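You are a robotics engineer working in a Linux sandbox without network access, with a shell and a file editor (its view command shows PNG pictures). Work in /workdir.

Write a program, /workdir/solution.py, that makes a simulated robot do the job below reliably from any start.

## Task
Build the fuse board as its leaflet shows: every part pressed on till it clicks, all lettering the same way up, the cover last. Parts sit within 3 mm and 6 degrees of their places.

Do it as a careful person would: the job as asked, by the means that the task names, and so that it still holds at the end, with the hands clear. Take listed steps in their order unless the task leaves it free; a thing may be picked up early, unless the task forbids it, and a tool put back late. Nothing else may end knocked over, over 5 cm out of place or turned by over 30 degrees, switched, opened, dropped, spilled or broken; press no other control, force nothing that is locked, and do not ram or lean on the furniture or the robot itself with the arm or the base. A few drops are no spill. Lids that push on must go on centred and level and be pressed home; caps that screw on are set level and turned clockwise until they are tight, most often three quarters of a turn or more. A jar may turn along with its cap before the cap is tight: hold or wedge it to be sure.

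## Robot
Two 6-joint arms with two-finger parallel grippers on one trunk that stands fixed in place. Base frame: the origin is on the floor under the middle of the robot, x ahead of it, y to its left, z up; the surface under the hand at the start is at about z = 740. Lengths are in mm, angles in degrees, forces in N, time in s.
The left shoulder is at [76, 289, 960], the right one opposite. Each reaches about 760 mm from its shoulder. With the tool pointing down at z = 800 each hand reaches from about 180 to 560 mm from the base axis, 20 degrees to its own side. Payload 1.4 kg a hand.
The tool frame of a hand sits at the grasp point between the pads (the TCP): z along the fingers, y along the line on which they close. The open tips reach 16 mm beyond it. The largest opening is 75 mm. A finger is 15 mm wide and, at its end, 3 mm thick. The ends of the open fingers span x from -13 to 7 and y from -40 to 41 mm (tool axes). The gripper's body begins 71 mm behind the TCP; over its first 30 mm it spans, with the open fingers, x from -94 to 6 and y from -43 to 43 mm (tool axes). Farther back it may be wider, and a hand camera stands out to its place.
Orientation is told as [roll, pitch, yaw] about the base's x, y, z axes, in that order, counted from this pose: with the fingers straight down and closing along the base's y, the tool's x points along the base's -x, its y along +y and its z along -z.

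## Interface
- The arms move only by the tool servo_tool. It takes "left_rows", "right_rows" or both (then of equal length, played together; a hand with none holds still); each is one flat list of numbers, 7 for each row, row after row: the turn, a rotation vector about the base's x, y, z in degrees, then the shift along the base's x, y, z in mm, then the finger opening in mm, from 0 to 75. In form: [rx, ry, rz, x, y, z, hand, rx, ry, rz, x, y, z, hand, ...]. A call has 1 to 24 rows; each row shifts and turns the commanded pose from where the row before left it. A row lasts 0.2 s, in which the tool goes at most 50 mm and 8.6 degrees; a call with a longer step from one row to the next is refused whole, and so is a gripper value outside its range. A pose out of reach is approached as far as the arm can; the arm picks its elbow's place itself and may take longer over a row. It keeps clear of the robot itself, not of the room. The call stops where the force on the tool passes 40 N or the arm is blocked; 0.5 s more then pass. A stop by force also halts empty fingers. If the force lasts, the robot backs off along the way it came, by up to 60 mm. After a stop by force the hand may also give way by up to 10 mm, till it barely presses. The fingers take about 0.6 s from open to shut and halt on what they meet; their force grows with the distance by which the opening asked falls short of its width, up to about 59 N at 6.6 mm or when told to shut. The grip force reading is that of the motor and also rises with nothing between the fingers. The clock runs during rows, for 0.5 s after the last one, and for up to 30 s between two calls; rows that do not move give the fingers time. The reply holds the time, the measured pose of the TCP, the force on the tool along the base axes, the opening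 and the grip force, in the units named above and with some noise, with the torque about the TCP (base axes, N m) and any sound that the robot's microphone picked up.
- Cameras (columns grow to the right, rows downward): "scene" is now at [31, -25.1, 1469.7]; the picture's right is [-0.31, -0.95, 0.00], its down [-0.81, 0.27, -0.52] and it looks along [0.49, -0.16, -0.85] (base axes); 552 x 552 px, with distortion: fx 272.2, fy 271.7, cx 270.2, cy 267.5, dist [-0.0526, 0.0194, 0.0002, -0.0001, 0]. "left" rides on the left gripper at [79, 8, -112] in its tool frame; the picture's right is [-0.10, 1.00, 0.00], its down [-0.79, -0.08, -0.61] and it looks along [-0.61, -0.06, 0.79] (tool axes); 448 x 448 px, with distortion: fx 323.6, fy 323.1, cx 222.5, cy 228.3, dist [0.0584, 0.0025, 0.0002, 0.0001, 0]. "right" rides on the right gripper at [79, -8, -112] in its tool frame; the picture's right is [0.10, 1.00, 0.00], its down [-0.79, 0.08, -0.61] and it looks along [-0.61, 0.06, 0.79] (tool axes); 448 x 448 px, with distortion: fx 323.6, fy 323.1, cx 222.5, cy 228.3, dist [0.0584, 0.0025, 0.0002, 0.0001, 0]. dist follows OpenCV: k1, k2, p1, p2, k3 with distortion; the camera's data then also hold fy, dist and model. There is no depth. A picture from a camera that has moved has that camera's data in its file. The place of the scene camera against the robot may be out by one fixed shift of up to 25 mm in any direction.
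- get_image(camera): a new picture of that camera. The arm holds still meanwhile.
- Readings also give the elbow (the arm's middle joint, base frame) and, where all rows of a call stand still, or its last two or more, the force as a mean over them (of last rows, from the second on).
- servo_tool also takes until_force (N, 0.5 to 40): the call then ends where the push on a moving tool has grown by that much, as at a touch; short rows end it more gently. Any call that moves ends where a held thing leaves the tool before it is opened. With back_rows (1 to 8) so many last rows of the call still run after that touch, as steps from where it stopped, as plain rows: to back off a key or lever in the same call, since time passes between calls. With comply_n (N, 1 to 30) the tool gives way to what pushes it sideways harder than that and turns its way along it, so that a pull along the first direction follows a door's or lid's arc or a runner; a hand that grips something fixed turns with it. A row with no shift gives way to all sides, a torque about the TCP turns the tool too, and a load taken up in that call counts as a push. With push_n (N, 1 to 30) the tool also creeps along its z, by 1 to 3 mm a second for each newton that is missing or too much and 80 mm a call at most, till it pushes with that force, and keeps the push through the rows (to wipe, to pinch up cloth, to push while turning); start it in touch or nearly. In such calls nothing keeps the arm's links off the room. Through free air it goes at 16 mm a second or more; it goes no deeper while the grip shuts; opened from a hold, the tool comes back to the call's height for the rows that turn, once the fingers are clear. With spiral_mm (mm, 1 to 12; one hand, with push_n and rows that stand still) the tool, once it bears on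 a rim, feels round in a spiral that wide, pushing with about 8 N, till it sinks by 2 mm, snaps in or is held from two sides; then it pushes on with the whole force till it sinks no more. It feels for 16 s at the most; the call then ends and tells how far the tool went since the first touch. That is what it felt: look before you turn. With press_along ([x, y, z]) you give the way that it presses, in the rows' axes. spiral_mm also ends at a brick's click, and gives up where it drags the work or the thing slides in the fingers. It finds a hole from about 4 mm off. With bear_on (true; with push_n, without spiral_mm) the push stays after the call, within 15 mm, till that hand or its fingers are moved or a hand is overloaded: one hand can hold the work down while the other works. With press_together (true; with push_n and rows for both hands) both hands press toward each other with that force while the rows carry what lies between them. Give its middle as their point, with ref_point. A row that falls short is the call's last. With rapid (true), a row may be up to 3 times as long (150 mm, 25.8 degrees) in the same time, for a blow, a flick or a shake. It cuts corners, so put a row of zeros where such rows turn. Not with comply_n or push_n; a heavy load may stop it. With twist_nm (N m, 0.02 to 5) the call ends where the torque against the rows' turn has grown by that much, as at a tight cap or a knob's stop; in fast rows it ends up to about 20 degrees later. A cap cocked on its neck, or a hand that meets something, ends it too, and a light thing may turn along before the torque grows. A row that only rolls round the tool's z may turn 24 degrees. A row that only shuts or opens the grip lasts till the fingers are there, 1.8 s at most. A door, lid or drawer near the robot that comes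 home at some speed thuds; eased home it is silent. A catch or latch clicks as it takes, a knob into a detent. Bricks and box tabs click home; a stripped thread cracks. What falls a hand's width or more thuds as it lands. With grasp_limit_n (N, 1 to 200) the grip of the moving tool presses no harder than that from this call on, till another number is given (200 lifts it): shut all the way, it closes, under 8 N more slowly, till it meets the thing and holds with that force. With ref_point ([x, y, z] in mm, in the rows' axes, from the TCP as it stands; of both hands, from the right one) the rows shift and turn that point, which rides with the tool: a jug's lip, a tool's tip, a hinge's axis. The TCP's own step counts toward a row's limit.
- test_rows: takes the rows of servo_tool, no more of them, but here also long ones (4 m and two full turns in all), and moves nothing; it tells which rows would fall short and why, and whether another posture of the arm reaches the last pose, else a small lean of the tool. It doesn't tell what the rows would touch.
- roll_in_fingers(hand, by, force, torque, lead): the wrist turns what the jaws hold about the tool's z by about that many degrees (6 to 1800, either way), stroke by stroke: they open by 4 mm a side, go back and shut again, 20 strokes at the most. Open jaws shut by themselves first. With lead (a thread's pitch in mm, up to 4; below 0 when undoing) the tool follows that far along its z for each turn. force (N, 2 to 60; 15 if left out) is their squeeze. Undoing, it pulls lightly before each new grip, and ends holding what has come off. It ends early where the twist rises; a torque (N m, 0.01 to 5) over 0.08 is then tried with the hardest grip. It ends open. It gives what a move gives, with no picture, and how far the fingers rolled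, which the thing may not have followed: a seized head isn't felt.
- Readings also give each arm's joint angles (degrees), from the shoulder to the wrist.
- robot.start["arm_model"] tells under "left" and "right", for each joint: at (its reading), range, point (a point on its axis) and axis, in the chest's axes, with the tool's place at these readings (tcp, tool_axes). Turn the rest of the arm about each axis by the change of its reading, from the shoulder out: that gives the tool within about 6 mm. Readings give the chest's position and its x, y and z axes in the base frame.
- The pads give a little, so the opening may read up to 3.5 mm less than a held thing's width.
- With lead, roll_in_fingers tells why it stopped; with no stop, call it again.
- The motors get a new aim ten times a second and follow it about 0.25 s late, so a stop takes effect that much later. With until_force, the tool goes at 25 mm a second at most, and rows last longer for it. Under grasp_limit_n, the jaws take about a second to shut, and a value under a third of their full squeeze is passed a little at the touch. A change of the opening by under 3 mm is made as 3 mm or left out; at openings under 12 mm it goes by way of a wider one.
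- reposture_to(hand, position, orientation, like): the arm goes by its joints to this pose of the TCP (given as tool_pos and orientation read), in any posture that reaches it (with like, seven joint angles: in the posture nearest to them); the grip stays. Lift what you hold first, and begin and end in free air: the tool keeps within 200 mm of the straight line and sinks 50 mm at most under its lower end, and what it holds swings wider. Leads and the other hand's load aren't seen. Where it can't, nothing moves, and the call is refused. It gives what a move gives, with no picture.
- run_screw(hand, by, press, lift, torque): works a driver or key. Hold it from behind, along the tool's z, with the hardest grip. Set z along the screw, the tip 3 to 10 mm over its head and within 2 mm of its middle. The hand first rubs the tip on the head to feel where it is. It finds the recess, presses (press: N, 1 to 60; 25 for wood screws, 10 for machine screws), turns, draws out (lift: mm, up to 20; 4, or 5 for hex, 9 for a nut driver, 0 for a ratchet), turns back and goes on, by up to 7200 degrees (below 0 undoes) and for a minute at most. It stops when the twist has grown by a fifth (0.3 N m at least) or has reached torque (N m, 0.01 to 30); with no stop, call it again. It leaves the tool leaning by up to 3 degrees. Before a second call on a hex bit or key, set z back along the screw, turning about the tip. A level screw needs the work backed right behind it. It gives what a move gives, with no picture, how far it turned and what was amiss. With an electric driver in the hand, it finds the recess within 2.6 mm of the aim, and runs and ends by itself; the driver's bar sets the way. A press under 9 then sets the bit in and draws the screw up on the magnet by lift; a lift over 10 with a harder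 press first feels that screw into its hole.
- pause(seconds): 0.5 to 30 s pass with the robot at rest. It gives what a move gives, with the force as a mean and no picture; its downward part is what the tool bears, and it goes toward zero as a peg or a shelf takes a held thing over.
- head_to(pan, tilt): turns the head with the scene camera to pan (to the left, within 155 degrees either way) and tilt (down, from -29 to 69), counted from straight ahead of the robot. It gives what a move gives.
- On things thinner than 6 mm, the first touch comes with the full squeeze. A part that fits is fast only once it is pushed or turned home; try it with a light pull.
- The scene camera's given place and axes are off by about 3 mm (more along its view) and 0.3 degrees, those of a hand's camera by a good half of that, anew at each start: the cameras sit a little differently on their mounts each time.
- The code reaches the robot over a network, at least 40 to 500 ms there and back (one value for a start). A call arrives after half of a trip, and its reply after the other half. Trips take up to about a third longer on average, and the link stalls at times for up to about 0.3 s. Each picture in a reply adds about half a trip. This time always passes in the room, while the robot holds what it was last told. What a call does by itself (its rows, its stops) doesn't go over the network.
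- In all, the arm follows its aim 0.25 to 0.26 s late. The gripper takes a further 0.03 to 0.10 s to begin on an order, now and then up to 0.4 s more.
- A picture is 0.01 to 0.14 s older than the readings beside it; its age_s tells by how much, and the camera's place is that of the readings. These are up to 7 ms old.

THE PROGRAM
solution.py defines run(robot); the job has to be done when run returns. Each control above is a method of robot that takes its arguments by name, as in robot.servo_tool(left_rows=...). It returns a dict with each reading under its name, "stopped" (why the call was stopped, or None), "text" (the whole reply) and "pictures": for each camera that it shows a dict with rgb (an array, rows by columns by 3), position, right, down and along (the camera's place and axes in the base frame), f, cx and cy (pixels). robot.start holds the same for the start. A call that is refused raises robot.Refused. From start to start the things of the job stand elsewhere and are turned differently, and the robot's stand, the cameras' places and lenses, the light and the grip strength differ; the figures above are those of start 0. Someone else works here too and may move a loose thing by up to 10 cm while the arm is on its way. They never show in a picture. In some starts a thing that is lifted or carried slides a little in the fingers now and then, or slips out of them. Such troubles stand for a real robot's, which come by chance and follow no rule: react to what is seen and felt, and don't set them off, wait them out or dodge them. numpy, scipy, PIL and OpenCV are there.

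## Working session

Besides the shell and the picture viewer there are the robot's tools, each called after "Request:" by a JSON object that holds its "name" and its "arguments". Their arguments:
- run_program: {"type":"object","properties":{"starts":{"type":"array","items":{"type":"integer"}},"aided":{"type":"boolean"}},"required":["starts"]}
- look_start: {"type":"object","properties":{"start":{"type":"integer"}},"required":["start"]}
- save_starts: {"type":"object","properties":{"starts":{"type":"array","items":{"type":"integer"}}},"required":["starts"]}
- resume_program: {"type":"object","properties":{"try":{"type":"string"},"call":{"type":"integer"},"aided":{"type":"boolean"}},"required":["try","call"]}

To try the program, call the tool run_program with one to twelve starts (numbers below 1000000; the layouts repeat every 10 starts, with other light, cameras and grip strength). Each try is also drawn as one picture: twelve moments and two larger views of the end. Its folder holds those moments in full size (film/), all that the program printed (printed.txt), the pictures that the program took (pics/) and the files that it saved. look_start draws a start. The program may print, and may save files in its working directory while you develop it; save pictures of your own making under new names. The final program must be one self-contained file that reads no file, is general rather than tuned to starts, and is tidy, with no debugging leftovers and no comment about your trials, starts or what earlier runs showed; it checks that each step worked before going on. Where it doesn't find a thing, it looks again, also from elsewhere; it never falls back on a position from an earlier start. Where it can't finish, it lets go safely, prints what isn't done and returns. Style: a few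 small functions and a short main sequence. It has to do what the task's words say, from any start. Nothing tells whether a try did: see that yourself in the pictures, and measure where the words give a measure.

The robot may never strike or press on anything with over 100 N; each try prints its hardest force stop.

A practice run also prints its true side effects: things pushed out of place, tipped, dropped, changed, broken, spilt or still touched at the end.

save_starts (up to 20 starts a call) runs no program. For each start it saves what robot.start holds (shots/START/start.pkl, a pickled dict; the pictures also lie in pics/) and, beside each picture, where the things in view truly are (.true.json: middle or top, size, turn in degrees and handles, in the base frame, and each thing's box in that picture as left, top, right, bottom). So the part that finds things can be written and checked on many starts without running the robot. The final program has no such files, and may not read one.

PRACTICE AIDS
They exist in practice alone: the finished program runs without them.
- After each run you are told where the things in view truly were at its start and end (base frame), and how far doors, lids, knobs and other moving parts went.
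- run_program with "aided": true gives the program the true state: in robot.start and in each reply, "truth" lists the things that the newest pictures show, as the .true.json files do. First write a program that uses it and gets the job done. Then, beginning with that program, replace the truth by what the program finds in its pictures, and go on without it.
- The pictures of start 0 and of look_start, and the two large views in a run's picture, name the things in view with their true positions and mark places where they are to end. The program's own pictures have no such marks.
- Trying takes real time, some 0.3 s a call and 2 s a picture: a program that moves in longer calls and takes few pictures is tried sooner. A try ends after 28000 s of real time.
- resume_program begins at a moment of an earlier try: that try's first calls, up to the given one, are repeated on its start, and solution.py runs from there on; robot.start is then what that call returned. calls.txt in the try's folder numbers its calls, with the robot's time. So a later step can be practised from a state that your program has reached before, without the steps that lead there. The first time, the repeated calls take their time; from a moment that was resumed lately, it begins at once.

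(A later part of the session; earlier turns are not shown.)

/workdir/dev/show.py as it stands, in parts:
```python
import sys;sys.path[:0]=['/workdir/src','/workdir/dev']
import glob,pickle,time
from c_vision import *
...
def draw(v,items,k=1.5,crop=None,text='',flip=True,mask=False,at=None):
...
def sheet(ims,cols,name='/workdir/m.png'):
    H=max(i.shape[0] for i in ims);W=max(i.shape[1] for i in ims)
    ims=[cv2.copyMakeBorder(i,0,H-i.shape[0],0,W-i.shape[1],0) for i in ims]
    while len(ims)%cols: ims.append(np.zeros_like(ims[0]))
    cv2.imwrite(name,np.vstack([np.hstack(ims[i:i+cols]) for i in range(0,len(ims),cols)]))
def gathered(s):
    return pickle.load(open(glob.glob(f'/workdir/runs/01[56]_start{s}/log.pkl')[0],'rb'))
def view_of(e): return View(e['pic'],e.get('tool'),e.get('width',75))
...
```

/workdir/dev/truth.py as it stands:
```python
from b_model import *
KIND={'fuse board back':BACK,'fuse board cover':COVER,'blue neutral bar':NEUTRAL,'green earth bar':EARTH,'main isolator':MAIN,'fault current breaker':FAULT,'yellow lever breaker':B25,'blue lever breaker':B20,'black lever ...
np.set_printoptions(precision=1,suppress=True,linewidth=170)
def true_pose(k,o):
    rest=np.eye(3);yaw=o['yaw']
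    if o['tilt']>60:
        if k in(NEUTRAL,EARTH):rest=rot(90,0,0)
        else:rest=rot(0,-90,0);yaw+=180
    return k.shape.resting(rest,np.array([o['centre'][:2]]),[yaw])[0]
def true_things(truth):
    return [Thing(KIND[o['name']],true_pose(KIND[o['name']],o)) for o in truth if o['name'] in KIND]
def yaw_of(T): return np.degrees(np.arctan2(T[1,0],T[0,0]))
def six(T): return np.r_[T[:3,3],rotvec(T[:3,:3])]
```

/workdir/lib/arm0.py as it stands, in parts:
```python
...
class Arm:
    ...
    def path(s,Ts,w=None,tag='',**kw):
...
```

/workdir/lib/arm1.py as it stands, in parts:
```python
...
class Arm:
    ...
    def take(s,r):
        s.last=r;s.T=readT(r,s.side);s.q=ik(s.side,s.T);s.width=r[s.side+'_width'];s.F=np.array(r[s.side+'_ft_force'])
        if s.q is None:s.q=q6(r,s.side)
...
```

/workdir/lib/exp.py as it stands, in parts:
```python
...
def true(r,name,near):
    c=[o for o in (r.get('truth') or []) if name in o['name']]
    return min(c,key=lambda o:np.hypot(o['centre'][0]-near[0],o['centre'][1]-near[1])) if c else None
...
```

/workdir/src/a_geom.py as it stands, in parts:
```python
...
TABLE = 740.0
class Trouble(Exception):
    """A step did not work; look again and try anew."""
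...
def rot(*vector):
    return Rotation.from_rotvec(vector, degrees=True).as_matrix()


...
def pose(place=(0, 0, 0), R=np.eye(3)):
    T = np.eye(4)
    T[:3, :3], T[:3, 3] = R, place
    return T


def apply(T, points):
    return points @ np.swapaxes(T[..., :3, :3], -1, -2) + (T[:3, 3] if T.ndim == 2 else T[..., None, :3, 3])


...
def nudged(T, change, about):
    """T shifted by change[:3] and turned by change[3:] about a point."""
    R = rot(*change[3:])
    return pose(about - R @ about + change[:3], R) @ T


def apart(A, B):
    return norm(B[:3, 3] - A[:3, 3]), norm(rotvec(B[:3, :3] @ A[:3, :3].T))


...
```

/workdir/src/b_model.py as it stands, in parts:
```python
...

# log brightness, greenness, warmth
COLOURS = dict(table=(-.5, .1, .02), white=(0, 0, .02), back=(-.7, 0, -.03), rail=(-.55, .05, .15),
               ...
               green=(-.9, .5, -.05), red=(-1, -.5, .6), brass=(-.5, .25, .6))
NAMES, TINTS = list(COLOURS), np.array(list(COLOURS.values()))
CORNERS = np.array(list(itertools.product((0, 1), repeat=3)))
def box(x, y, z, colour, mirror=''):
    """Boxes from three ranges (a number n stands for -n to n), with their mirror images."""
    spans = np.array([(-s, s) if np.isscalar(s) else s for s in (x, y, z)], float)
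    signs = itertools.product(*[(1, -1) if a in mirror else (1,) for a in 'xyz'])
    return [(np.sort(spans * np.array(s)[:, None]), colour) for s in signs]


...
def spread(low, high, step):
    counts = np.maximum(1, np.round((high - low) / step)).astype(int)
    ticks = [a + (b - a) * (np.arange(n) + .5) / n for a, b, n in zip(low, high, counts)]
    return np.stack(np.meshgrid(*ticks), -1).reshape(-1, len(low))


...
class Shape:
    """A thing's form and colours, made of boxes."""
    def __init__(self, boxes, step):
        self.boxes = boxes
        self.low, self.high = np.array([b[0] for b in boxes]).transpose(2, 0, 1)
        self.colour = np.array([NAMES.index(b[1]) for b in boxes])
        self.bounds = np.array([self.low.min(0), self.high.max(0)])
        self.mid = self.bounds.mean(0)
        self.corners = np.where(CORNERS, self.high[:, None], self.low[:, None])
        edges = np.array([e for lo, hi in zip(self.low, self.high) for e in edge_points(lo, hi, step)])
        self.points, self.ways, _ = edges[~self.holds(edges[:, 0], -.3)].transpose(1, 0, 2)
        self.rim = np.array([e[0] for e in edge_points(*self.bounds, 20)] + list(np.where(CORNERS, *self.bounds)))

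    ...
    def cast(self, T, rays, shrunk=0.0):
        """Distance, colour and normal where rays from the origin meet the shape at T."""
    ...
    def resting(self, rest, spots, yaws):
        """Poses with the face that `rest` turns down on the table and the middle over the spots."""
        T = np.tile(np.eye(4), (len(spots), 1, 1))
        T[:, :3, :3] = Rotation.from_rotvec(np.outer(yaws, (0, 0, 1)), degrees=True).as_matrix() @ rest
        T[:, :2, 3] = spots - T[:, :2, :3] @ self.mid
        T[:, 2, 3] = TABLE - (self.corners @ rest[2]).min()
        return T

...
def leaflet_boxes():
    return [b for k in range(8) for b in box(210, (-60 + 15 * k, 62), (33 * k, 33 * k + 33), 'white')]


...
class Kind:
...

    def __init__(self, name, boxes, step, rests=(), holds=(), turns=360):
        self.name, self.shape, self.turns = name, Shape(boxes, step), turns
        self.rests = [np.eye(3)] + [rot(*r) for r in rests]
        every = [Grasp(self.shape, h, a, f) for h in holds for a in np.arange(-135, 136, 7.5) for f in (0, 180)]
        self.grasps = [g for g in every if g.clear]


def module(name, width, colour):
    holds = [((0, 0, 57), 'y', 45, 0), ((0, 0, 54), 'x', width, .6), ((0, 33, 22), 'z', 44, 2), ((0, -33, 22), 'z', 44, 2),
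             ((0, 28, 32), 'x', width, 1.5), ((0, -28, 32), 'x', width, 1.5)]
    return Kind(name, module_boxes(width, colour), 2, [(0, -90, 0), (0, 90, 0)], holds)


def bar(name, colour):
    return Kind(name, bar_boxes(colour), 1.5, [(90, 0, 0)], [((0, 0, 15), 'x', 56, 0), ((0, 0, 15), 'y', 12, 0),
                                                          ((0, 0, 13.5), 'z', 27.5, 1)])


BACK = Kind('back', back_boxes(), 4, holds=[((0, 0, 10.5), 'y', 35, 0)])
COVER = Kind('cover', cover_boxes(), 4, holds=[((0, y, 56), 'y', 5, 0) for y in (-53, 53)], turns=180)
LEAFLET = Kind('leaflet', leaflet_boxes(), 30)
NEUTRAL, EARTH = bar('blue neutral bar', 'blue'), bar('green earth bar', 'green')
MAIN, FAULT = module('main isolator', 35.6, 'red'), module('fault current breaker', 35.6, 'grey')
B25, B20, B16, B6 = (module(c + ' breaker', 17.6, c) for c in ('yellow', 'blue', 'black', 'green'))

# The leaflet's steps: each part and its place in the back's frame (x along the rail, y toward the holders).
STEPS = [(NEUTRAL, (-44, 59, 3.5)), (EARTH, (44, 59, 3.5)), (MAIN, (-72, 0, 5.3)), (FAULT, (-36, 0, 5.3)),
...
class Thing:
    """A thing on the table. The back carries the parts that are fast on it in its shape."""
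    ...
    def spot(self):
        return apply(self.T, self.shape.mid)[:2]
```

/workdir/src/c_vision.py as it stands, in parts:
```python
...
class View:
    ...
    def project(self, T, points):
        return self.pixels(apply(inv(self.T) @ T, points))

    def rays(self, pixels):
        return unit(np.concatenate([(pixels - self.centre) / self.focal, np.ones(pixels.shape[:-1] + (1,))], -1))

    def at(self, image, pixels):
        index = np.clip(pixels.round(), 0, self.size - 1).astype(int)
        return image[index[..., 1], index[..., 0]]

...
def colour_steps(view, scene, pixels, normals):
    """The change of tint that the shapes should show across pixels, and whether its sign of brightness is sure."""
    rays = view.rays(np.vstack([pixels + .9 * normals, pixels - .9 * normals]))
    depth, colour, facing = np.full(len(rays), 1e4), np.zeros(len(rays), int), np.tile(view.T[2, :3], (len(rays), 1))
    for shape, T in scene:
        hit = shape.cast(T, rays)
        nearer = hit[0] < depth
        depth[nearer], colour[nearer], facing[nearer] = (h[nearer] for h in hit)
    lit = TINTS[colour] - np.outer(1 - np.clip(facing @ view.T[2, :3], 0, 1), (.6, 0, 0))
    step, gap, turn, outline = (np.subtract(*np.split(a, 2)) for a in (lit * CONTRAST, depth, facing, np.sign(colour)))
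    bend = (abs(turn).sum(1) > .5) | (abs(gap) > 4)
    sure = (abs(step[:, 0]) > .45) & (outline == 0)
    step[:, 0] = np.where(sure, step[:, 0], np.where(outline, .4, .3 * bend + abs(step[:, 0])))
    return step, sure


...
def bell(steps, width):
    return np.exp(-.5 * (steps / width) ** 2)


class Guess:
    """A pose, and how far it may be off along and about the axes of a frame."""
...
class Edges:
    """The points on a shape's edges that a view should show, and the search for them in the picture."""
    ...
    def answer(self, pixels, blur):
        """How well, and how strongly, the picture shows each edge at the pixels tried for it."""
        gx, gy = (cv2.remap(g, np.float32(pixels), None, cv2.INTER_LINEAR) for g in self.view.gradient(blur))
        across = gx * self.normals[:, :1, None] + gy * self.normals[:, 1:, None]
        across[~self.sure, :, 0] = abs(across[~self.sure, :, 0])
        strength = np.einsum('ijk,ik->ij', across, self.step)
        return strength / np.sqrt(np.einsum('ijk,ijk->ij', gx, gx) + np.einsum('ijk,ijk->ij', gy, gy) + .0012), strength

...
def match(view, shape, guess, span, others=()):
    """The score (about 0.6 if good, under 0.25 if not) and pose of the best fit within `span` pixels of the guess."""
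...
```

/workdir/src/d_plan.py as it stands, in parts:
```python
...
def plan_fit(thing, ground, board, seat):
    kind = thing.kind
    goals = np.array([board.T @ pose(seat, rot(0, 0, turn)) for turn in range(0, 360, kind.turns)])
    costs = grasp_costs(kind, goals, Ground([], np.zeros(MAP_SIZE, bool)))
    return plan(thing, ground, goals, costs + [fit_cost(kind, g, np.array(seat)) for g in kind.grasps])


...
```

View /workdir/m.png

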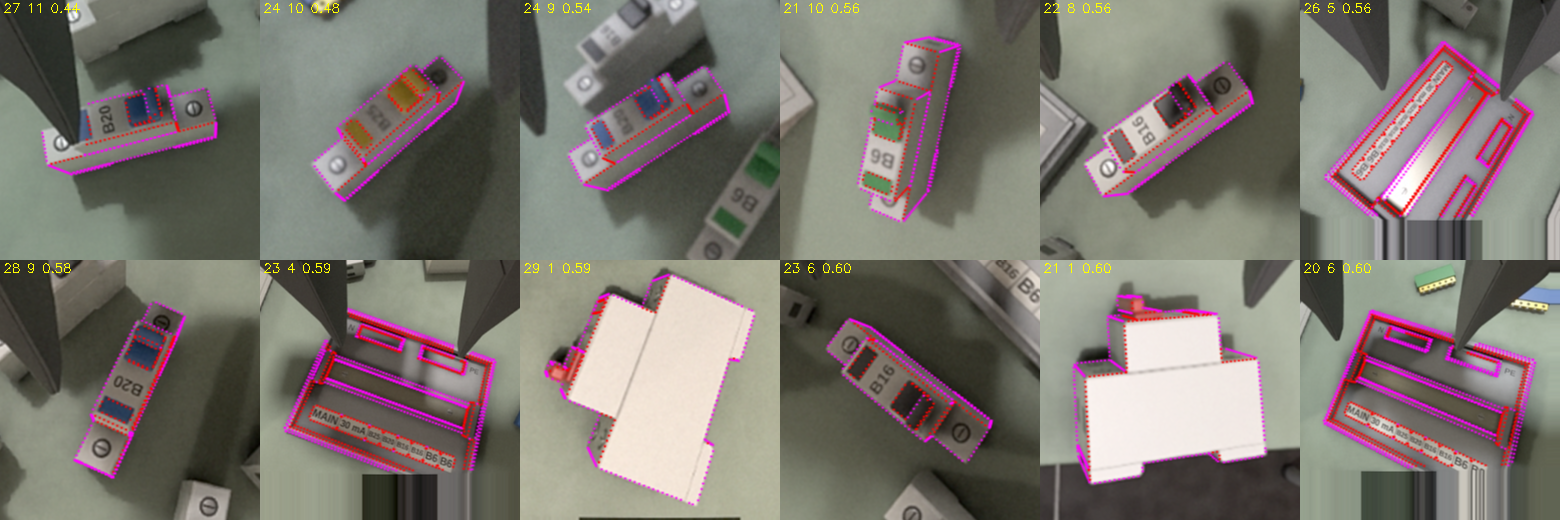

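```bash
cd /workdir; cat > t.py <<'E'
import sys;sys.path.insert(0,'dev')
from show import *
from collections import defaultdict
K={k.name:k for k in KIND.values()}
fits=pickle.load(open('dev/fits.pkl','rb'))
def table(v):
    t=v.tints[v.free];t=t[(abs(t[:,1]-.1)<.04)&(t[:,0]>3.8)&(abs(t[:,2])<.2)];return np.median(t,0)
def collect(v,k,T,D,ref,er):
    uv=v.project(T,k.shape.rim);lo=np.maximum(uv.min(0)-6,0).astype(int);hi=np.minimum(uv.max(0)+6,v.size-1).astype(int)
    if (hi<=lo).any():return
    g=np.stack(np.meshgrid(np.arange(lo[0],hi[0]),np.arange(lo[1],hi[1])),-1)
    d,c,n=k.shape.cast(inv(v.T)@T,v.rays(g.reshape(-1,2)));top=(n@v.T[2,:3])>.7
    lab=np.where(np.isfinite(d),c*2+top,1).reshape(g.shape[:2]).astype(np.uint8);ker=np.ones((er,er),np.uint8)
    ok=(cv2.dilate(lab,ker)==cv2.erode(lab,ker))&v.at(v.free,g);F=v.at(v.tints,g)-ref
    for l in np.unique(lab[ok]):
        f=F[ok&(lab==l)];D[(NAMES[l//2],'top' if l%2 else 'side','bar' if k in(NEUTRAL,EARTH) and l>1 else '')].append(f[np.random.randint(len(f),size=60)])
def report(D):
    np.set_printoptions(precision=2)
    for key in sorted(D):
        f=np.vstack(D[key]);print('%-22s'%' '.join(key),len(D[key]),*['%5.2f %5.2f %5.2f |'%tuple(np.percentile(f[:,i],(10,50,90))) for i in range(3)])
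D=defaultdict(list);G={s:gathered(s) for s in range(20,30)}
for s,n,name,sc,T,_ in fits:
    v=view_of(G[s][n]);collect(v,K[name],T,D,table(v),3)
report(D);D=defaultdict(list);ims=[];shifts={}
for s in G:
    v=view_of(G[s][0]);th=true_things(G[s][0]['truth']);A=[];b=[]
    E=[(t,Edges(v,t.shape,t.T,most=100)) for t in th if t.kind is not LEAFLET];T0=v.T.copy();best=np.zeros(3);rng=np.random.default_rng(0)
    def sc(d):
        v.T=pose(d)@T0;return sum(e.vote@e.answer(v.project(t.T,e.points)[:,None],1)[0][:,0] for t,e in E)
    for sg in (16,10,6,3,1.5,.7): best=max([best]+list(best+rng.normal(0,sg,(120,3))),key=sc)
    sc(best);shifts[s]=best;ref=table(v);print(s,best.round(1),ref.round(2),[(t.spot.round(),round(yaw_of(t.T))) for t in th if t.kind is LEAFLET])
    for t,_ in E: collect(v,t.kind,t.T,D,ref,1)
report(D);pickle.dump(shifts,open('dev/shifts.pkl','wb'))
print([o for o in G[20][0]['truth'] if 'leaf' in o['name']],[o for o in json.load(open('shots/0/pics/000_scene.true.json'))['things'] if 'leaf' in o['name']])
E
sed -i 's/^import glob,pickle,time/import glob,pickle,time,json/' dev/show.py; python3 t.py
```

```text
back side              10 -1.06 -0.71 -0.40 | -0.13 -0.10 -0.07 | -0.04 -0.02  0.03 |
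back top               10 -0.87 -0.05  0.20 | -0.12 -0.11 -0.09 | -0.04 -0.03  0.03 |
black side             5 -1.27 -1.10 -0.63 | -0.12 -0.09 -0.07 | -0.03 -0.01  0.01 |
black top              20 -1.14 -0.63 -0.37 | -0.13 -0.11 -0.09 | -0.03 -0.02  0.02 |
blue side              6 -0.85 -0.74 -0.63 | -0.15 -0.13 -0.12 | -0.41 -0.35 -0.24 |
blue top               10 -0.96 -0.33 -0.25 | -0.16 -0.15 -0.11 | -0.46 -0.42 -0.35 |
blue top bar           10 -1.07 -0.83 -0.15 | -0.17 -0.13 -0.07 | -0.45 -0.39 -0.31 |
brass top bar          20 -1.36 -0.66  0.24 |  0.01  0.11  0.17 |  0.28  0.39  0.50 |
green side             4 -0.89 -0.65 -0.34 |  0.25  0.32  0.40 | -0.06 -0.05 -0.02 |
green top              20 -0.94 -0.28 -0.13 |  0.30  0.42  0.51 | -0.07 -0.06 -0.02 |
green top bar          10 -0.89 -0.21 -0.09 |  0.31  0.38  0.51 | -0.07 -0.05 -0.01 |
grey side              16 -1.20 -0.52 -0.33 | -0.11 -0.09 -0.03 | -0.02 -0.00  0.03 |
grey top               20 -0.89 -0.16  0.03 | -0.12 -0.10 -0.09 | -0.04 -0.03  0.01 |
rail top               10 -0.96 -0.04  0.71 | -0.09 -0.07 -0.03 | -0.01  0.04  0.14 |
red side               8 -1.43 -0.82 -0.63 | -0.42 -0.27 -0.16 |  0.19  0.30  0.44 |
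red top                10 -0.96 -0.46 -0.26 | -0.54 -0.47 -0.42 |  0.35  0.42  0.51 |
table top              120 -0.99 -0.10  0.08 | -0.02 -0.00  0.02 | -0.01  0.00  0.06 |
white side             66 -0.96 -0.29  0.15 | -0.08 -0.05 -0.01 | -0.01  0.02  0.05 |
white top              100 -0.45  0.32  0.48 | -0.10 -0.09 -0.08 | -0.02 -0.01  0.05 |
yellow top             10 -0.52  0.14  0.23 |  0.19  0.23  0.31 |  0.45  0.51  0.66 |
20 [  8.8   6.3 -15.9] [4.8  0.09 0.03] []
21 [  1.4  10.2 -10.9] [4.71 0.09 0.02] []
22 [ -9.5   1.5 -12.9] [4.79 0.1  0.06] []
23 [ -3.5  -9.7 -17.8] [4.86 0.11 0.06] []
24 [ -5.4  -4.3 -12.1] [ 4.9   0.09 -0.01] []
25 [ -4.5   5.8 -12.8] [4.85 0.1  0.06] []
26 [  1.1  -1.4 -12. ] [4.67 0.1  0.02] []
27 [-10.2  -4.2 -11.7] [ 4.83  0.12 -0.01] []
28 [ 3.7 -2.1 -9.6] [4.82 0.1  0.05] []
29 [-11.4   4.1  -6.8] [4.91 0.1  0.05] []
back side              10 -0.90 -0.51 -0.16 | -0.12 -0.09 -0.03 | -0.05 -0.03 -0.01 |
back top               10 -0.25  0.04  0.18 | -0.12 -0.11 -0.09 | -0.04 -0.04 -0.02 |
black side             20 -1.10 -0.67 -0.14 | -0.11 -0.09 -0.06 | -0.02 -0.00  0.03 |
black top              20 -0.93 -0.46 -0.03 | -0.11 -0.08 -0.05 | -0.02  0.00  0.03 |
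blue side              10 -0.84 -0.50 -0.13 | -0.18 -0.14 -0.11 | -0.32 -0.19 -0.11 |
blue side bar          10 -0.76 -0.30  0.04 | -0.13 -0.08 -0.03 | -0.35 -0.09  0.07 |
blue top               10 -0.47 -0.14  0.10 | -0.16 -0.13 -0.10 | -0.30 -0.15 -0.09 |
blue top bar           10 -0.31 -0.18 -0.05 | -0.17 -0.15 -0.10 | -0.42 -0.32 -0.14 |
brass side bar         17 -0.40 -0.20  0.11 | -0.03  0.02  0.09 |  0.07  0.16  0.25 |
brass top bar          20 -0.30 -0.01  0.29 | -0.06  0.02  0.12 |  0.08  0.20  0.28 |
green side             20 -0.68 -0.44 -0.01 |  0.05  0.19  0.35 | -0.05 -0.02 -0.00 |
green side bar         10 -0.73 -0.48  0.02 |  0.10  0.21  0.36 | -0.04 -0.01  0.21 |
green top              20 -0.31 -0.10  0.11 |  0.03  0.12  0.30 | -0.04 -0.01  0.00 |
green top bar          10 -0.24 -0.13  0.04 |  0.21  0.31  0.41 | -0.07 -0.04  0.11 |
grey side              21 -1.27 -0.60  0.41 | -0.10 -0.07  0.01 | -0.03 -0.00  0.05 |
grey top               29 -0.76  0.01  0.48 | -0.11 -0.10 -0.04 | -0.03 -0.02  0.01 |
rail side              10 -0.38 -0.12  0.08 | -0.10 -0.08 -0.05 | -0.01  0.03  0.07 |
rail top               10 -0.22 -0.00  0.15 | -0.09 -0.07 -0.06 |  0.01  0.04  0.05 |
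red side               9 -1.14 -0.50  0.40 | -0.32 -0.14 -0.05 |  0.02  0.11  0.34 |
red top                10 -0.64 -0.14  0.17 | -0.32 -0.18 -0.10 |  0.06  0.11  0.29 |
table top              120 -0.56  0.02  0.18 | -0.04 -0.00  0.01 | -0.02 -0.00  0.02 |
white side             92 -0.68 -0.25  0.17 | -0.09 -0.05 -0.01 | -0.01 -0.00  0.03 |
white top              100 -0.04  0.29  0.56 | -0.10 -0.09 -0.05 | -0.02 -0.01  0.00 |
yellow side            10 -0.42 -0.10  0.18 | -0.02  0.08  0.18 |  0.16  0.29  0.45 |
yellow top             10  0.13  0.24  0.33 | -0.02  0.04  0.15 |  0.13  0.25  0.40 |
[] []
```

```bash
cd /workdir; grep -h -A0 -o '{[^{]*leaflet[^}]*}' shots/*/pics/*.true.json | head -3; python3 - <<'E'
s=open('src/b_model.py').read()
a=s.index('# log brightness');b=s.index('NAMES, TINTS')
s=s[:a]+'''# Log brightness, greenness and warmth, counted from the table's.
COLOURS = dict(table=(0, 0, 0), white=(.4, -.095, 0), back=(-.05, -.11, -.035), rail=(0, -.07, .06),
               black=(-.9, -.1, -.01), grey=(-.25, -.1, -.03), yellow=(0, .22, .5), blue=(-.35, -.14, -.4),
               green=(-.3, .38, -.05), red=(-.45, -.45, .4), brass=(-.1, .1, .38))
'''+s[b:]
s=s.replace("""    return [b for k in range(8) for b in box(210, (-60 + 15 * k, 62), (33 * k, 33 * k + 33), 'white')]""","""    return [b for k in range(9) for b in box(210, (33 * k, 33 * k + 33), (0, 3), 'white')]""")
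s=s.replace("rests=(), holds=()","rests=((0, 0, 0),), holds=()").replace("self.rests = [np.eye(3)] + [rot(*r) for r in rests]","self.rests = [rot(*r) for r in rests]")
s=s.replace("[(0, -90, 0), (0, 90, 0)], holds","[(0, 0, 0), (0, -90, 0), (0, 90, 0)], holds").replace("1.5, [(90, 0, 0)], [","1.5, [(0, 0, 0), (90, 0, 0)], [")
s=s.replace("leaflet_boxes(), 30)","leaflet_boxes(), 12, [(63, 0, 0)])")
open('src/b_model.py','w').write(s)
s=open('src/c_vision.py').read()
s=s.replace("sure = (abs(step[:, 0]) > .45)","sure = (abs(step[:, 0]) > .4)")
open('src/c_vision.py','w').write(s)
E
cat > src/d_find.py <<'E'
from c_vision import *
# ---------------------------------------------------------------- finding things by their colours


class Paint:
    """For each colour, how much more each pixel of a view looks like it than like the bare table."""

    def __init__(self, view):
        tints = cv2.GaussianBlur(view.tints, (0, 0), .6)
        light, green, warm = cv2.split(tints)
        plain = tints[view.free & (light > 3.8) & (abs(green - .1) < .04) & (abs(warm) < .2)]
        if len(plain) < 1000:
            raise Trouble('the table is not in view')
        tints -= np.float32([np.percentile(plain[:, 0], 75), *np.median(plain[:, 1:], 0)])
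        maps = []
        for tint in np.float32(TINTS):
            darker, hue = tint[0] - tints[..., 0], tint[1:]
            share = np.clip(tints[..., 1:] @ hue / (hue @ hue + 1e-6), .55, 1.3)
            off = (tints[..., 1:] - share[..., None] * hue) / (np.float32((.025, .06)) + .1 * norm(hue))
            maps.append(bell(norm(off, axis=-1), 1) * bell(np.maximum(darker / 1.1, -darker / .35), 1))
        self.view, self.table = view, maps[0] > .25
        self.maps = (np.array(maps) - maps[0]) * view.free
        self.maps[0] = (np.minimum(3 * maps[0], 1.5) - .5) * view.free
        self.taken = np.zeros(self.table.shape, np.uint8)

    def claim(self, shape, T):
        """Takes the pixels of a thing that is known out of the search."""
        for corners in self.view.project(T, shape.corners):
            cv2.fillConvexPoly(self.taken, cv2.convexHull(np.int32(corners.round())), 1)
        self.maps[:, self.taken > 0] = 0

    def slide(self, shape, T, span, fine=22):
        """The best score and pose of a shape that is shifted over the table by up to `span`."""
        view = self.view
        outline = view.project(T, shape.rim)
        low, high = outline.min(0), outline.max(0)
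        pitch = max(1.5, np.sqrt(np.prod(high - low)) / fine)
        grid = np.stack(np.meshgrid(*(np.arange(a - 3 * pitch, b + 3 * pitch, pitch) for a, b in zip(low, high))), -1)
        depth, colour, _ = shape.cast(inv(view.T) @ T, view.rays(grid.reshape(-1, 2)))
        inside = np.isfinite(depth)
        around = cv2.dilate(np.uint8(inside).reshape(grid.shape[:2]), np.ones((5, 5), np.uint8)).ravel() > inside
        colour, used = colour * inside, inside | around
        weight = np.where(inside, (np.bincount(colour)[colour] + 5.0) ** -.4, 0)
        weight = (.7 * weight / (weight.sum() + 1e-9) + .3 * around / (around.sum() + 1))[used]
        middle, ticks = apply(T, shape.mid), np.linspace(-span, span, 2 * int(span * fine / norm(np.ptp(shape.bounds, axis=0))) + 3)
        shifts = np.stack(np.meshgrid(ticks, ticks, [0]), -1).reshape(-1, 3)
        slides = view.project(pose(middle), shifts) - view.project(pose(), middle)
        places = np.int32(grid.reshape(-1, 2)[used].round())[:, None] + np.int32(slides.round())
        columns, rows = (np.clip(places[..., k], 0, view.size[k] - 1) for k in (0, 1))
        scores = weight @ self.maps.take((colour[used, None] * view.size[1] + rows) * view.size[0] + columns)
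        return scores.max(), pose(shifts[scores.argmax()]) @ T

    def search(self, kind, spot, span):
        """Scores and poses of a kind near a spot: for each face it may rest on and each yaw that does well."""
        found, yaws = [], np.arange(0, kind.turns, 15)
        for rest in kind.rests:
            tries = [self.slide(kind.shape, T, span, 14) for T in kind.shape.resting(rest, np.tile(spot, (len(yaws), 1)), yaws)]
            scores = np.array([score for score, _ in tries])
            tops = np.flatnonzero((scores >= np.roll(scores, 1)) & (scores >= np.roll(scores, -1)))
            found += [tries[k] for k in tops[np.argsort(-scores[tops])[:2]]]
        return found

    def polish(self, shape, T):
        middle = apply(T, shape.mid)
        turned = (nudged(T, np.r_[0, 0, 0, 0, 0, turn], middle) for turn in (-8, -4, 0, 4, 8))
        return max((self.slide(shape, U, norm(np.ptp(shape.bounds, axis=0)) / 12, 36) for U in turned), key=lambda fit: fit[0])
E
cat > t.py <<'E'
import sys;sys.path.insert(0,'dev')
from show import *
from d_find import *
shifts=pickle.load(open('dev/shifts.pkl','rb'));ims=[]
for s in (21,24,27,29):
    e=gathered(s)[0];v=view_of(e);v.T=pose(shifts[s])@v.T;t0=time.time();P=Paint(v);t1=time.time()
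    F=[f for y in(-300,-150,0) for f in P.search(LEAFLET,np.array([700,y]),100)]
    sc,T=P.polish(LEAFLET.shape,max(F,key=lambda f:f[0])[1])
    s2,U=match(v,LEAFLET.shape,Guess(T,T,(15,15,2,6,1,4)),10)
    print(s,'%.2f %.2f'%(sc,s2),apply(T,LEAFLET.shape.mid),apply(U,LEAFLET.shape.mid),np.degrees(np.arccos(U[2,2])),t1-t0,time.time()-t1)
    ims.append(draw(v,[(LEAFLET.shape,T,(255,0,0)),(LEAFLET.shape,U,(0,0,255))],1.3,(560,420),at=(265,240)))
    ims.append(cv2.getRectSubPix(cv2.resize(np.uint8(np.dstack([P.maps[2],P.maps[0],P.maps[1]]).clip(0,1)*255),None,fx=1.3,fy=1.3),(560,420),(344,312)))
sheet(ims,4)
E
python3 t.py
```

```text
{"name": "fuse board leaflet", "centre": [734.0, -132.0, 873.0], "size": [420.0, 193.0, 265.0], "yaw": -94.0, "tilt": 0, "foot_top_z": [740.0, 1005.0], "box": [-12, 318, 272, 463]}
--
{"name": "fuse board leaflet", "centre": [734.0, -132.0, 873.0], "size": [420.0, 193.0, 265.0], "yaw": -94.0, "tilt": 0, "foot_top_z": [740.0, 1005.0], "box": [143, 278, 457, 463]}
21 0.67 0.60 [ 777.4 -216.7  873. ] [ 779.2 -212.7  876.2] 60.91024984131291 0.18850994110107422 0.16396188735961914
24 0.44 0.09 [642.9  -9.5 873. ] [652.3 -25.3 878.8] 69.95547505644849 0.1617906093597412 0.18689632415771484
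27 0.69 0.69 [ 755.9 -233.3  873. ] [ 761.1 -231.1  879.9] 60.2916412877708 0.16602015495300293 0.16371679306030273
29 0.41 0.08 [709.5 -54.8 873. ] [713.6 -67.6 878.6] 68.41826050523471 0.15570926666259766 0.1986832618713379
```

View /workdir/m.png

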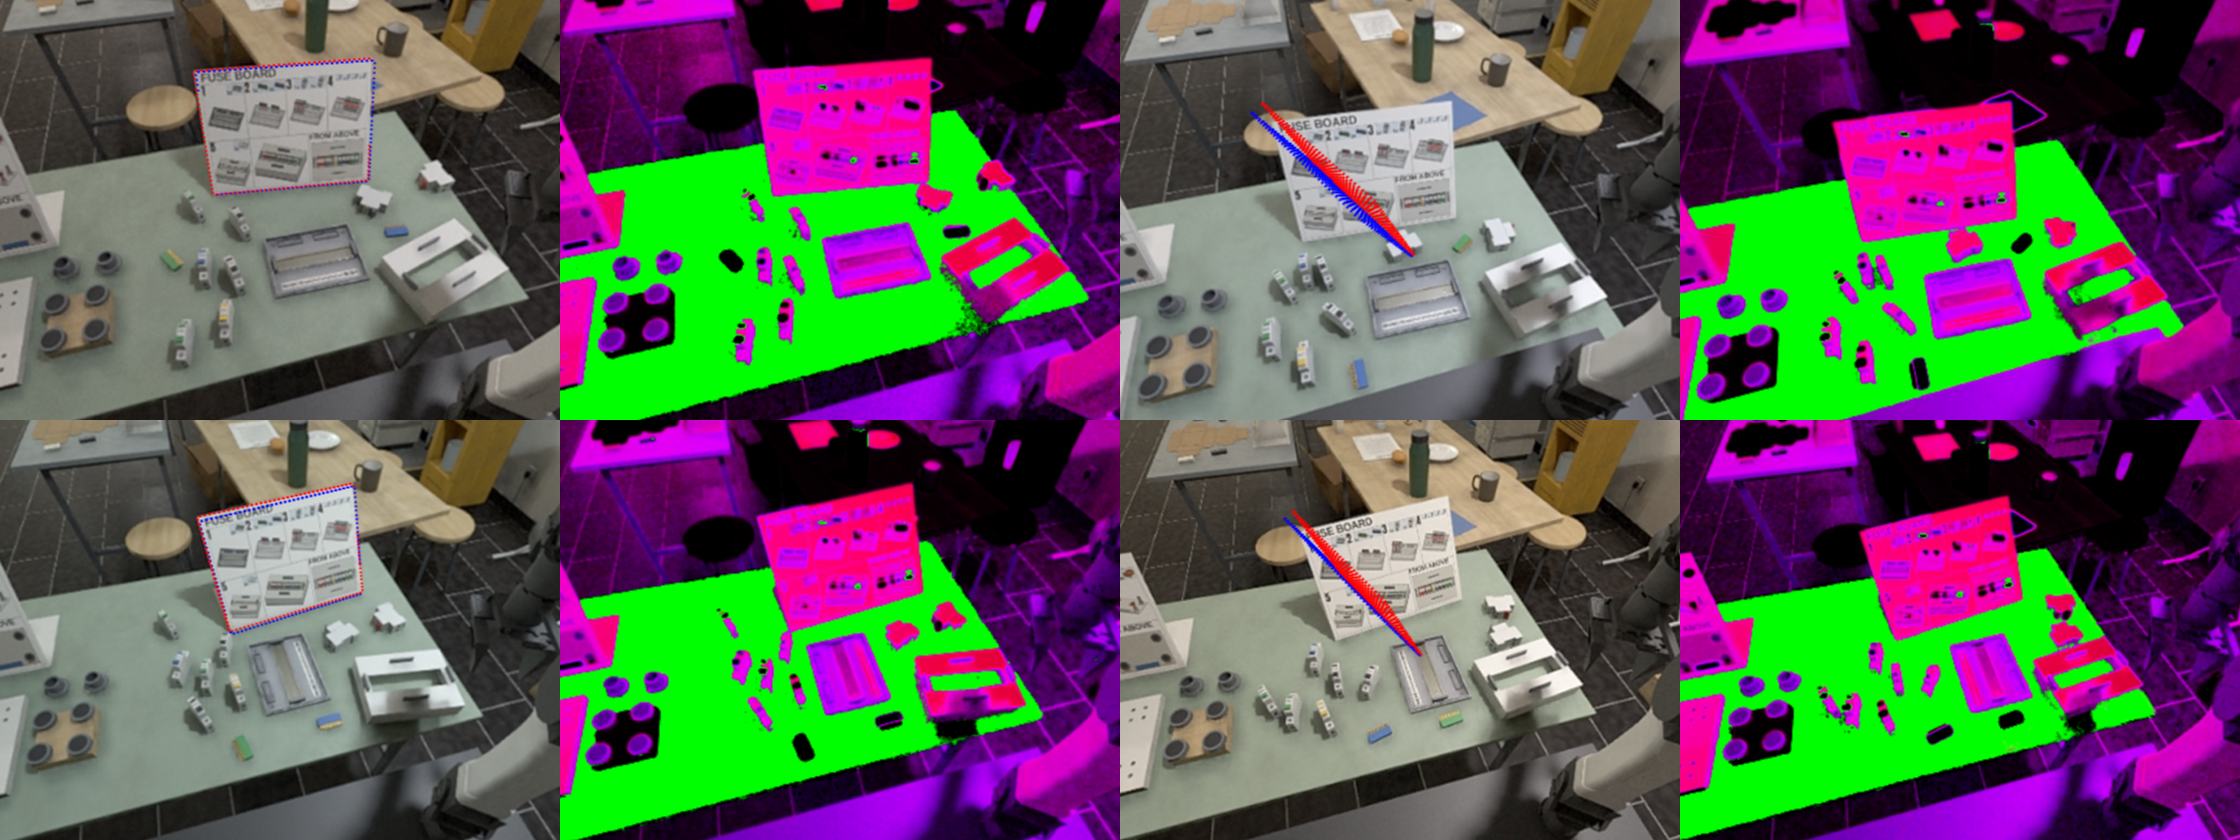

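```bash
cd /workdir; python3 - <<'E'
s=open('src/b_model.py').read()
s=s.replace("holds=(), turns=360):\n        self.name, self.shape, self.turns = name, Shape(boxes, step), turns","holds=(), yaws=range(0, 360, 15)):\n        self.name, self.shape, self.yaws = name, Shape(boxes, step), yaws")
s=s.replace("turns=180)","yaws=range(0, 180, 10))").replace("12, [(63, 0, 0)])","12, [(61, 0, 0)], yaws=range(-130, -49, 10))")
s=s.replace("range(9) for b in box(210, (33 * k, 33 * k + 33)","range(10) for b in box(210, (30 * k, 30 * k + 30)")
s=s.replace("# The leaflet's steps","SMALL = (MAIN, FAULT, B25, B20, B16, B6, NEUTRAL, EARTH)\n\n# The leaflet's steps")
open('src/b_model.py','w').write(s)
s=open('src/d_plan.py').read()
s=s.replace("for turn in range(0, 360, kind.turns)]","for turn in ((0, 180) if kind is COVER else (0,))]")
open('src/d_plan.py','w').write(s)
s=open('src/d_find.py').read()
s=s.replace("found, yaws = [], np.arange(0, kind.turns, 15)","found, spots = [], np.tile(spot, (len(kind.yaws), 1))").replace("kind.shape.resting(rest, np.tile(spot, (len(yaws), 1)), yaws)","kind.shape.resting(rest, spots, kind.yaws)")
s=s.replace("found += [tries[k] for k in","found += [(*tries[k], kind) for k in")
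s=s.replace("norm(np.ptp(shape.bounds, axis=0))","shape.size")
s+='''

def candidates(paint, kinds, count):
    """The likeliest things of the given kinds in the head camera's picture, none on top of another."""
    span = 25 + kinds[0].shape.size / 6
    spots, found = spread(np.array([170, -640]), np.array([830, 330]), 2 * span), []
    fresh = cv2.blur(np.float32(paint.maps[1:].max(0) > .4) * paint.top, (int(span * .8),) * 2)
    for spot in spots[paint.view.at(fresh, paint.view.project(pose((0, 0, TABLE + 20)), np.pad(spots, ((0, 0), (0, 1))))) > .015]:
        found += [fit for kind in kinds for fit in paint.search(kind, spot, span) if fit[0] > .3]
    found = [(*paint.polish(kind.shape, T), kind) for _, T, kind in sorted(found, key=lambda fit: -fit[0])[:14 * count]]
    things = []
    while found and len(things) < count:
        _, T, kind = max(found, key=lambda fit: fit[0])
        things.append(Thing(kind, paint.polish(kind.shape, T)[1]))
        paint.claim(kind.shape, things[-1].T)
        found = [(*paint.slide(kind.shape, T, 2, 30), kind) for _, T, kind in found]
        found = [fit for fit in found if fit[0] > .33]
    return things


def identify(view, kinds, spot, span):
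    """The score, pose and kind of the thing that a hand's camera shows near a spot."""
    paint, fits = Paint(view), []
    found = sorted((fit for kind in kinds for fit in paint.search(kind, spot, span)), key=lambda fit: -fit[0])
    found = sorted(((*paint.polish(kind.shape, T), kind) for _, T, kind in found[:10]), key=lambda fit: -fit[0])
    for _, T, kind in found[:5]:
        score, T = match(view, kind.shape, Guess(T, pose(apply(T, kind.shape.mid)), (10, 10, 7, 2.5, 2.5, 4)), 10)
        fits.append(((score + paint.slide(kind.shape, T, 0, 50)[0]) / 2, T, kind))
    return max(fits, key=lambda fit: fit[0])
'''
s=s.replace("""        self.taken = np.zeros(self.table.shape, np.uint8)
""","""        self.taken, self.top = np.zeros((2, *self.table.shape), np.uint8)
        outlines = cv2.findContours(cv2.morphologyEx(np.uint8(self.table), cv2.MORPH_OPEN, np.ones((3, 3))),
                                    cv2.RETR_EXTERNAL, cv2.CHAIN_APPROX_SIMPLE)[0]
        cv2.fillConvexPoly(self.top, cv2.convexHull(max(outlines, key=cv2.contourArea)), 1)
""")
open('src/d_find.py','w').write(s)
s=open('src/b_model.py').read()
s=s.replace("self.mid = self.bounds.mean(0)","self.mid, self.size = self.bounds.mean(0), norm(np.ptp(self.bounds, axis=0))")
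open('src/b_model.py','w').write(s)
E
cat > dev/tscene.py <<'E'
from show import *
from d_find import *
shifts=pickle.load(open('/workdir/dev/shifts.pkl','rb'));ims=[]
for s in range(20,30):
    e=gathered(s)[0];v=view_of(e);v.T=pose(shifts[s])@v.T;t0=time.time();P=Paint(v);F=[];tt=[]
    for kinds,n in (((LEAFLET,),1),((COVER,),1),((BACK,),1),((MAIN,B16,NEUTRAL,EARTH),13)):
        F+=candidates(P,kinds,n);tt.append(round(time.time()-t0,1))
    th=true_things(e['truth']);P=Paint(v);line=''
    for f in F:
        t=min(th,key=lambda t:norm(t.spot-f.spot));d=norm(t.spot-f.spot)
        line+=' %s%.0f'%(f.kind.name[:3],100*P.slide(f.shape,f.T,1,30)[0])+('' if d<6 or f.kind is LEAFLET else '(%d)'%d)
    print(s,tt,line,'MISSED',[t.kind.name for t in th if min(norm(t.spot-f.spot) for f in F)>12])
    ims.append(draw(v,[(f.shape,f.T,(0,0,255)) for f in F],1.5,(640,440),str(s),at=(265,250)))
sheet([ims[k] for k in (1,4,7,9)],2)
E
python3 dev/tscene.py
cat > dev/tid.py <<'E'
from show import *
from d_find import *
K={k.name:k for k in KIND.values()};rng=np.random.default_rng(0)
fits=pickle.load(open('/workdir/dev/fits.pkl','rb'));G={s:gathered(s) for s in range(20,30)};ims=[];S=[];t0=time.time()
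for s,n,name,sc,T,_ in fits:
    e=G[s][n];v=view_of(e);k=K[name]
    s2,U,k2=identify(v,SMALL if k in SMALL else [k],apply(e['T'],k.shape.mid)[:2]+rng.normal(0,4 if k in SMALL else 15,2),22 if k in SMALL else 50)
    d=apart(T,U);S.append(s2)
    if k2 is not k or (d[0]>6 or d[1]>5) and not(k is COVER and d[1]>175):
        print(s,n,name,'->',k2.name,'%.2f'%s2,np.round(d));ims.append(draw(v,[(k2.shape,U)],1.5 if k in SMALL else .7,260,'%d %d %s'%(s,n,k2.name)))
print(np.percentile(S,(0,5,25,50,100)).round(2).tolist(),(time.time()-t0)/len(S))
if ims:sheet(ims[:18],6,'/workdir/m2.png')
E
python3 dev/tid.py
```

```text
20 [0.6, 1.8, 4.0, 19.6]  lea69 cov69(6) bac87 bla82(26) bla79 bla72(16) bla73 gre67 blu62 bla59(10) bla59 bla55 bla56 bla40(100) MISSED ['main isolator', 'fault current breaker']
21 [0.5, 1.5, 3.7, 19.4]  lea68 cov73 bac87 bla79(20) bla75 gre70 bla66 bla65 blu67 bla61(35) bla68 bla51 mai47 bla39(121) bla34(163) MISSED ['main isolator', 'fault current breaker']
22 [0.5, 1.6, 3.7, 16.9]  lea67 cov68 bac89 bla82(18) mai76(6) bla74 gre70 bla69 bla67 blu63 bla61(6) bla57 bla54 bla41(84) MISSED ['fault current breaker']
23 [0.5, 1.7, 4.1, 22.0]  lea69 cov71 bac86 bla82(26) bla79(21) gre71 bla72(10) bla70 blu61 bla63 bla53 bla53 bla47(186) bla57 mai41(222) bla40(102) MISSED ['main isolator', 'fault current breaker']
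24 [0.7, 1.7, 4.2, 23.4]  lea69 cov69 bac86 bla85(24) mai80 bla76 gre68 bla70 bla66 blu63 bla65 bla64 bla58 bla50(153) bla42(143) bla43(212) MISSED ['main isolator']
25 [0.5, 1.6, 3.9, 19.8]  lea69 cov69 bac85 bla80(12) bla72(21) bla72 bla69 blu69 gre65 bla67 bla64 bla64 bla68 bla44(166) bla42(104) bla39(91) MISSED ['main isolator', 'fault current breaker']
26 [0.5, 1.5, 3.7, 17.4]  lea69 cov72 bac88 bla88(27) bla80(20) gre68 bla69 bla68 bla73 bla62(6) bla61 blu57 bla51(6) bla38(122) MISSED ['main isolator', 'fault current breaker']
27 [0.5, 1.7, 3.8, 20.7]  lea70 cov72 bac90 bla84(19) mai75(6) gre71 bla73 bla63(10) bla65 blu62 bla57 bla54 bla41(22) bla36(189) MISSED ['fault current breaker', 'green breaker']
28 [0.6, 1.7, 4.0, 21.2]  lea68 cov68 bac88 bla81(20) bla82(29) blu71 bla71 bla70 bla67 bla65 bla62 gre60 bla57 bla44(166) bla39(98) bla37(146) MISSED ['main isolator', 'fault current breaker']
29 [0.6, 1.8, 4.5, 20.1]  lea70 cov67 bac87 bla78(23) bla71(6) bla71(31) bla75 gre74 blu67 bla67 bla62 bla57 bla56 bla39(112) MISSED ['main isolator', 'fault current breaker']
20 1 main isolator -> fault current breaker 0.77 [0. 1.]
20 3 fault current breaker -> black breaker 0.64 [9. 0.]
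22 2 main isolator -> black breaker 0.59 [  9. 180.]
25 3 fault current breaker -> black breaker 0.63 [9. 1.]
28 3 fault current breaker -> black breaker 0.66 [9. 1.]
29 2 fault current breaker -> black breaker 0.76 [8. 1.]
[0.49, 0.56, 0.64, 0.71, 0.84] 0.8798266430695851
```

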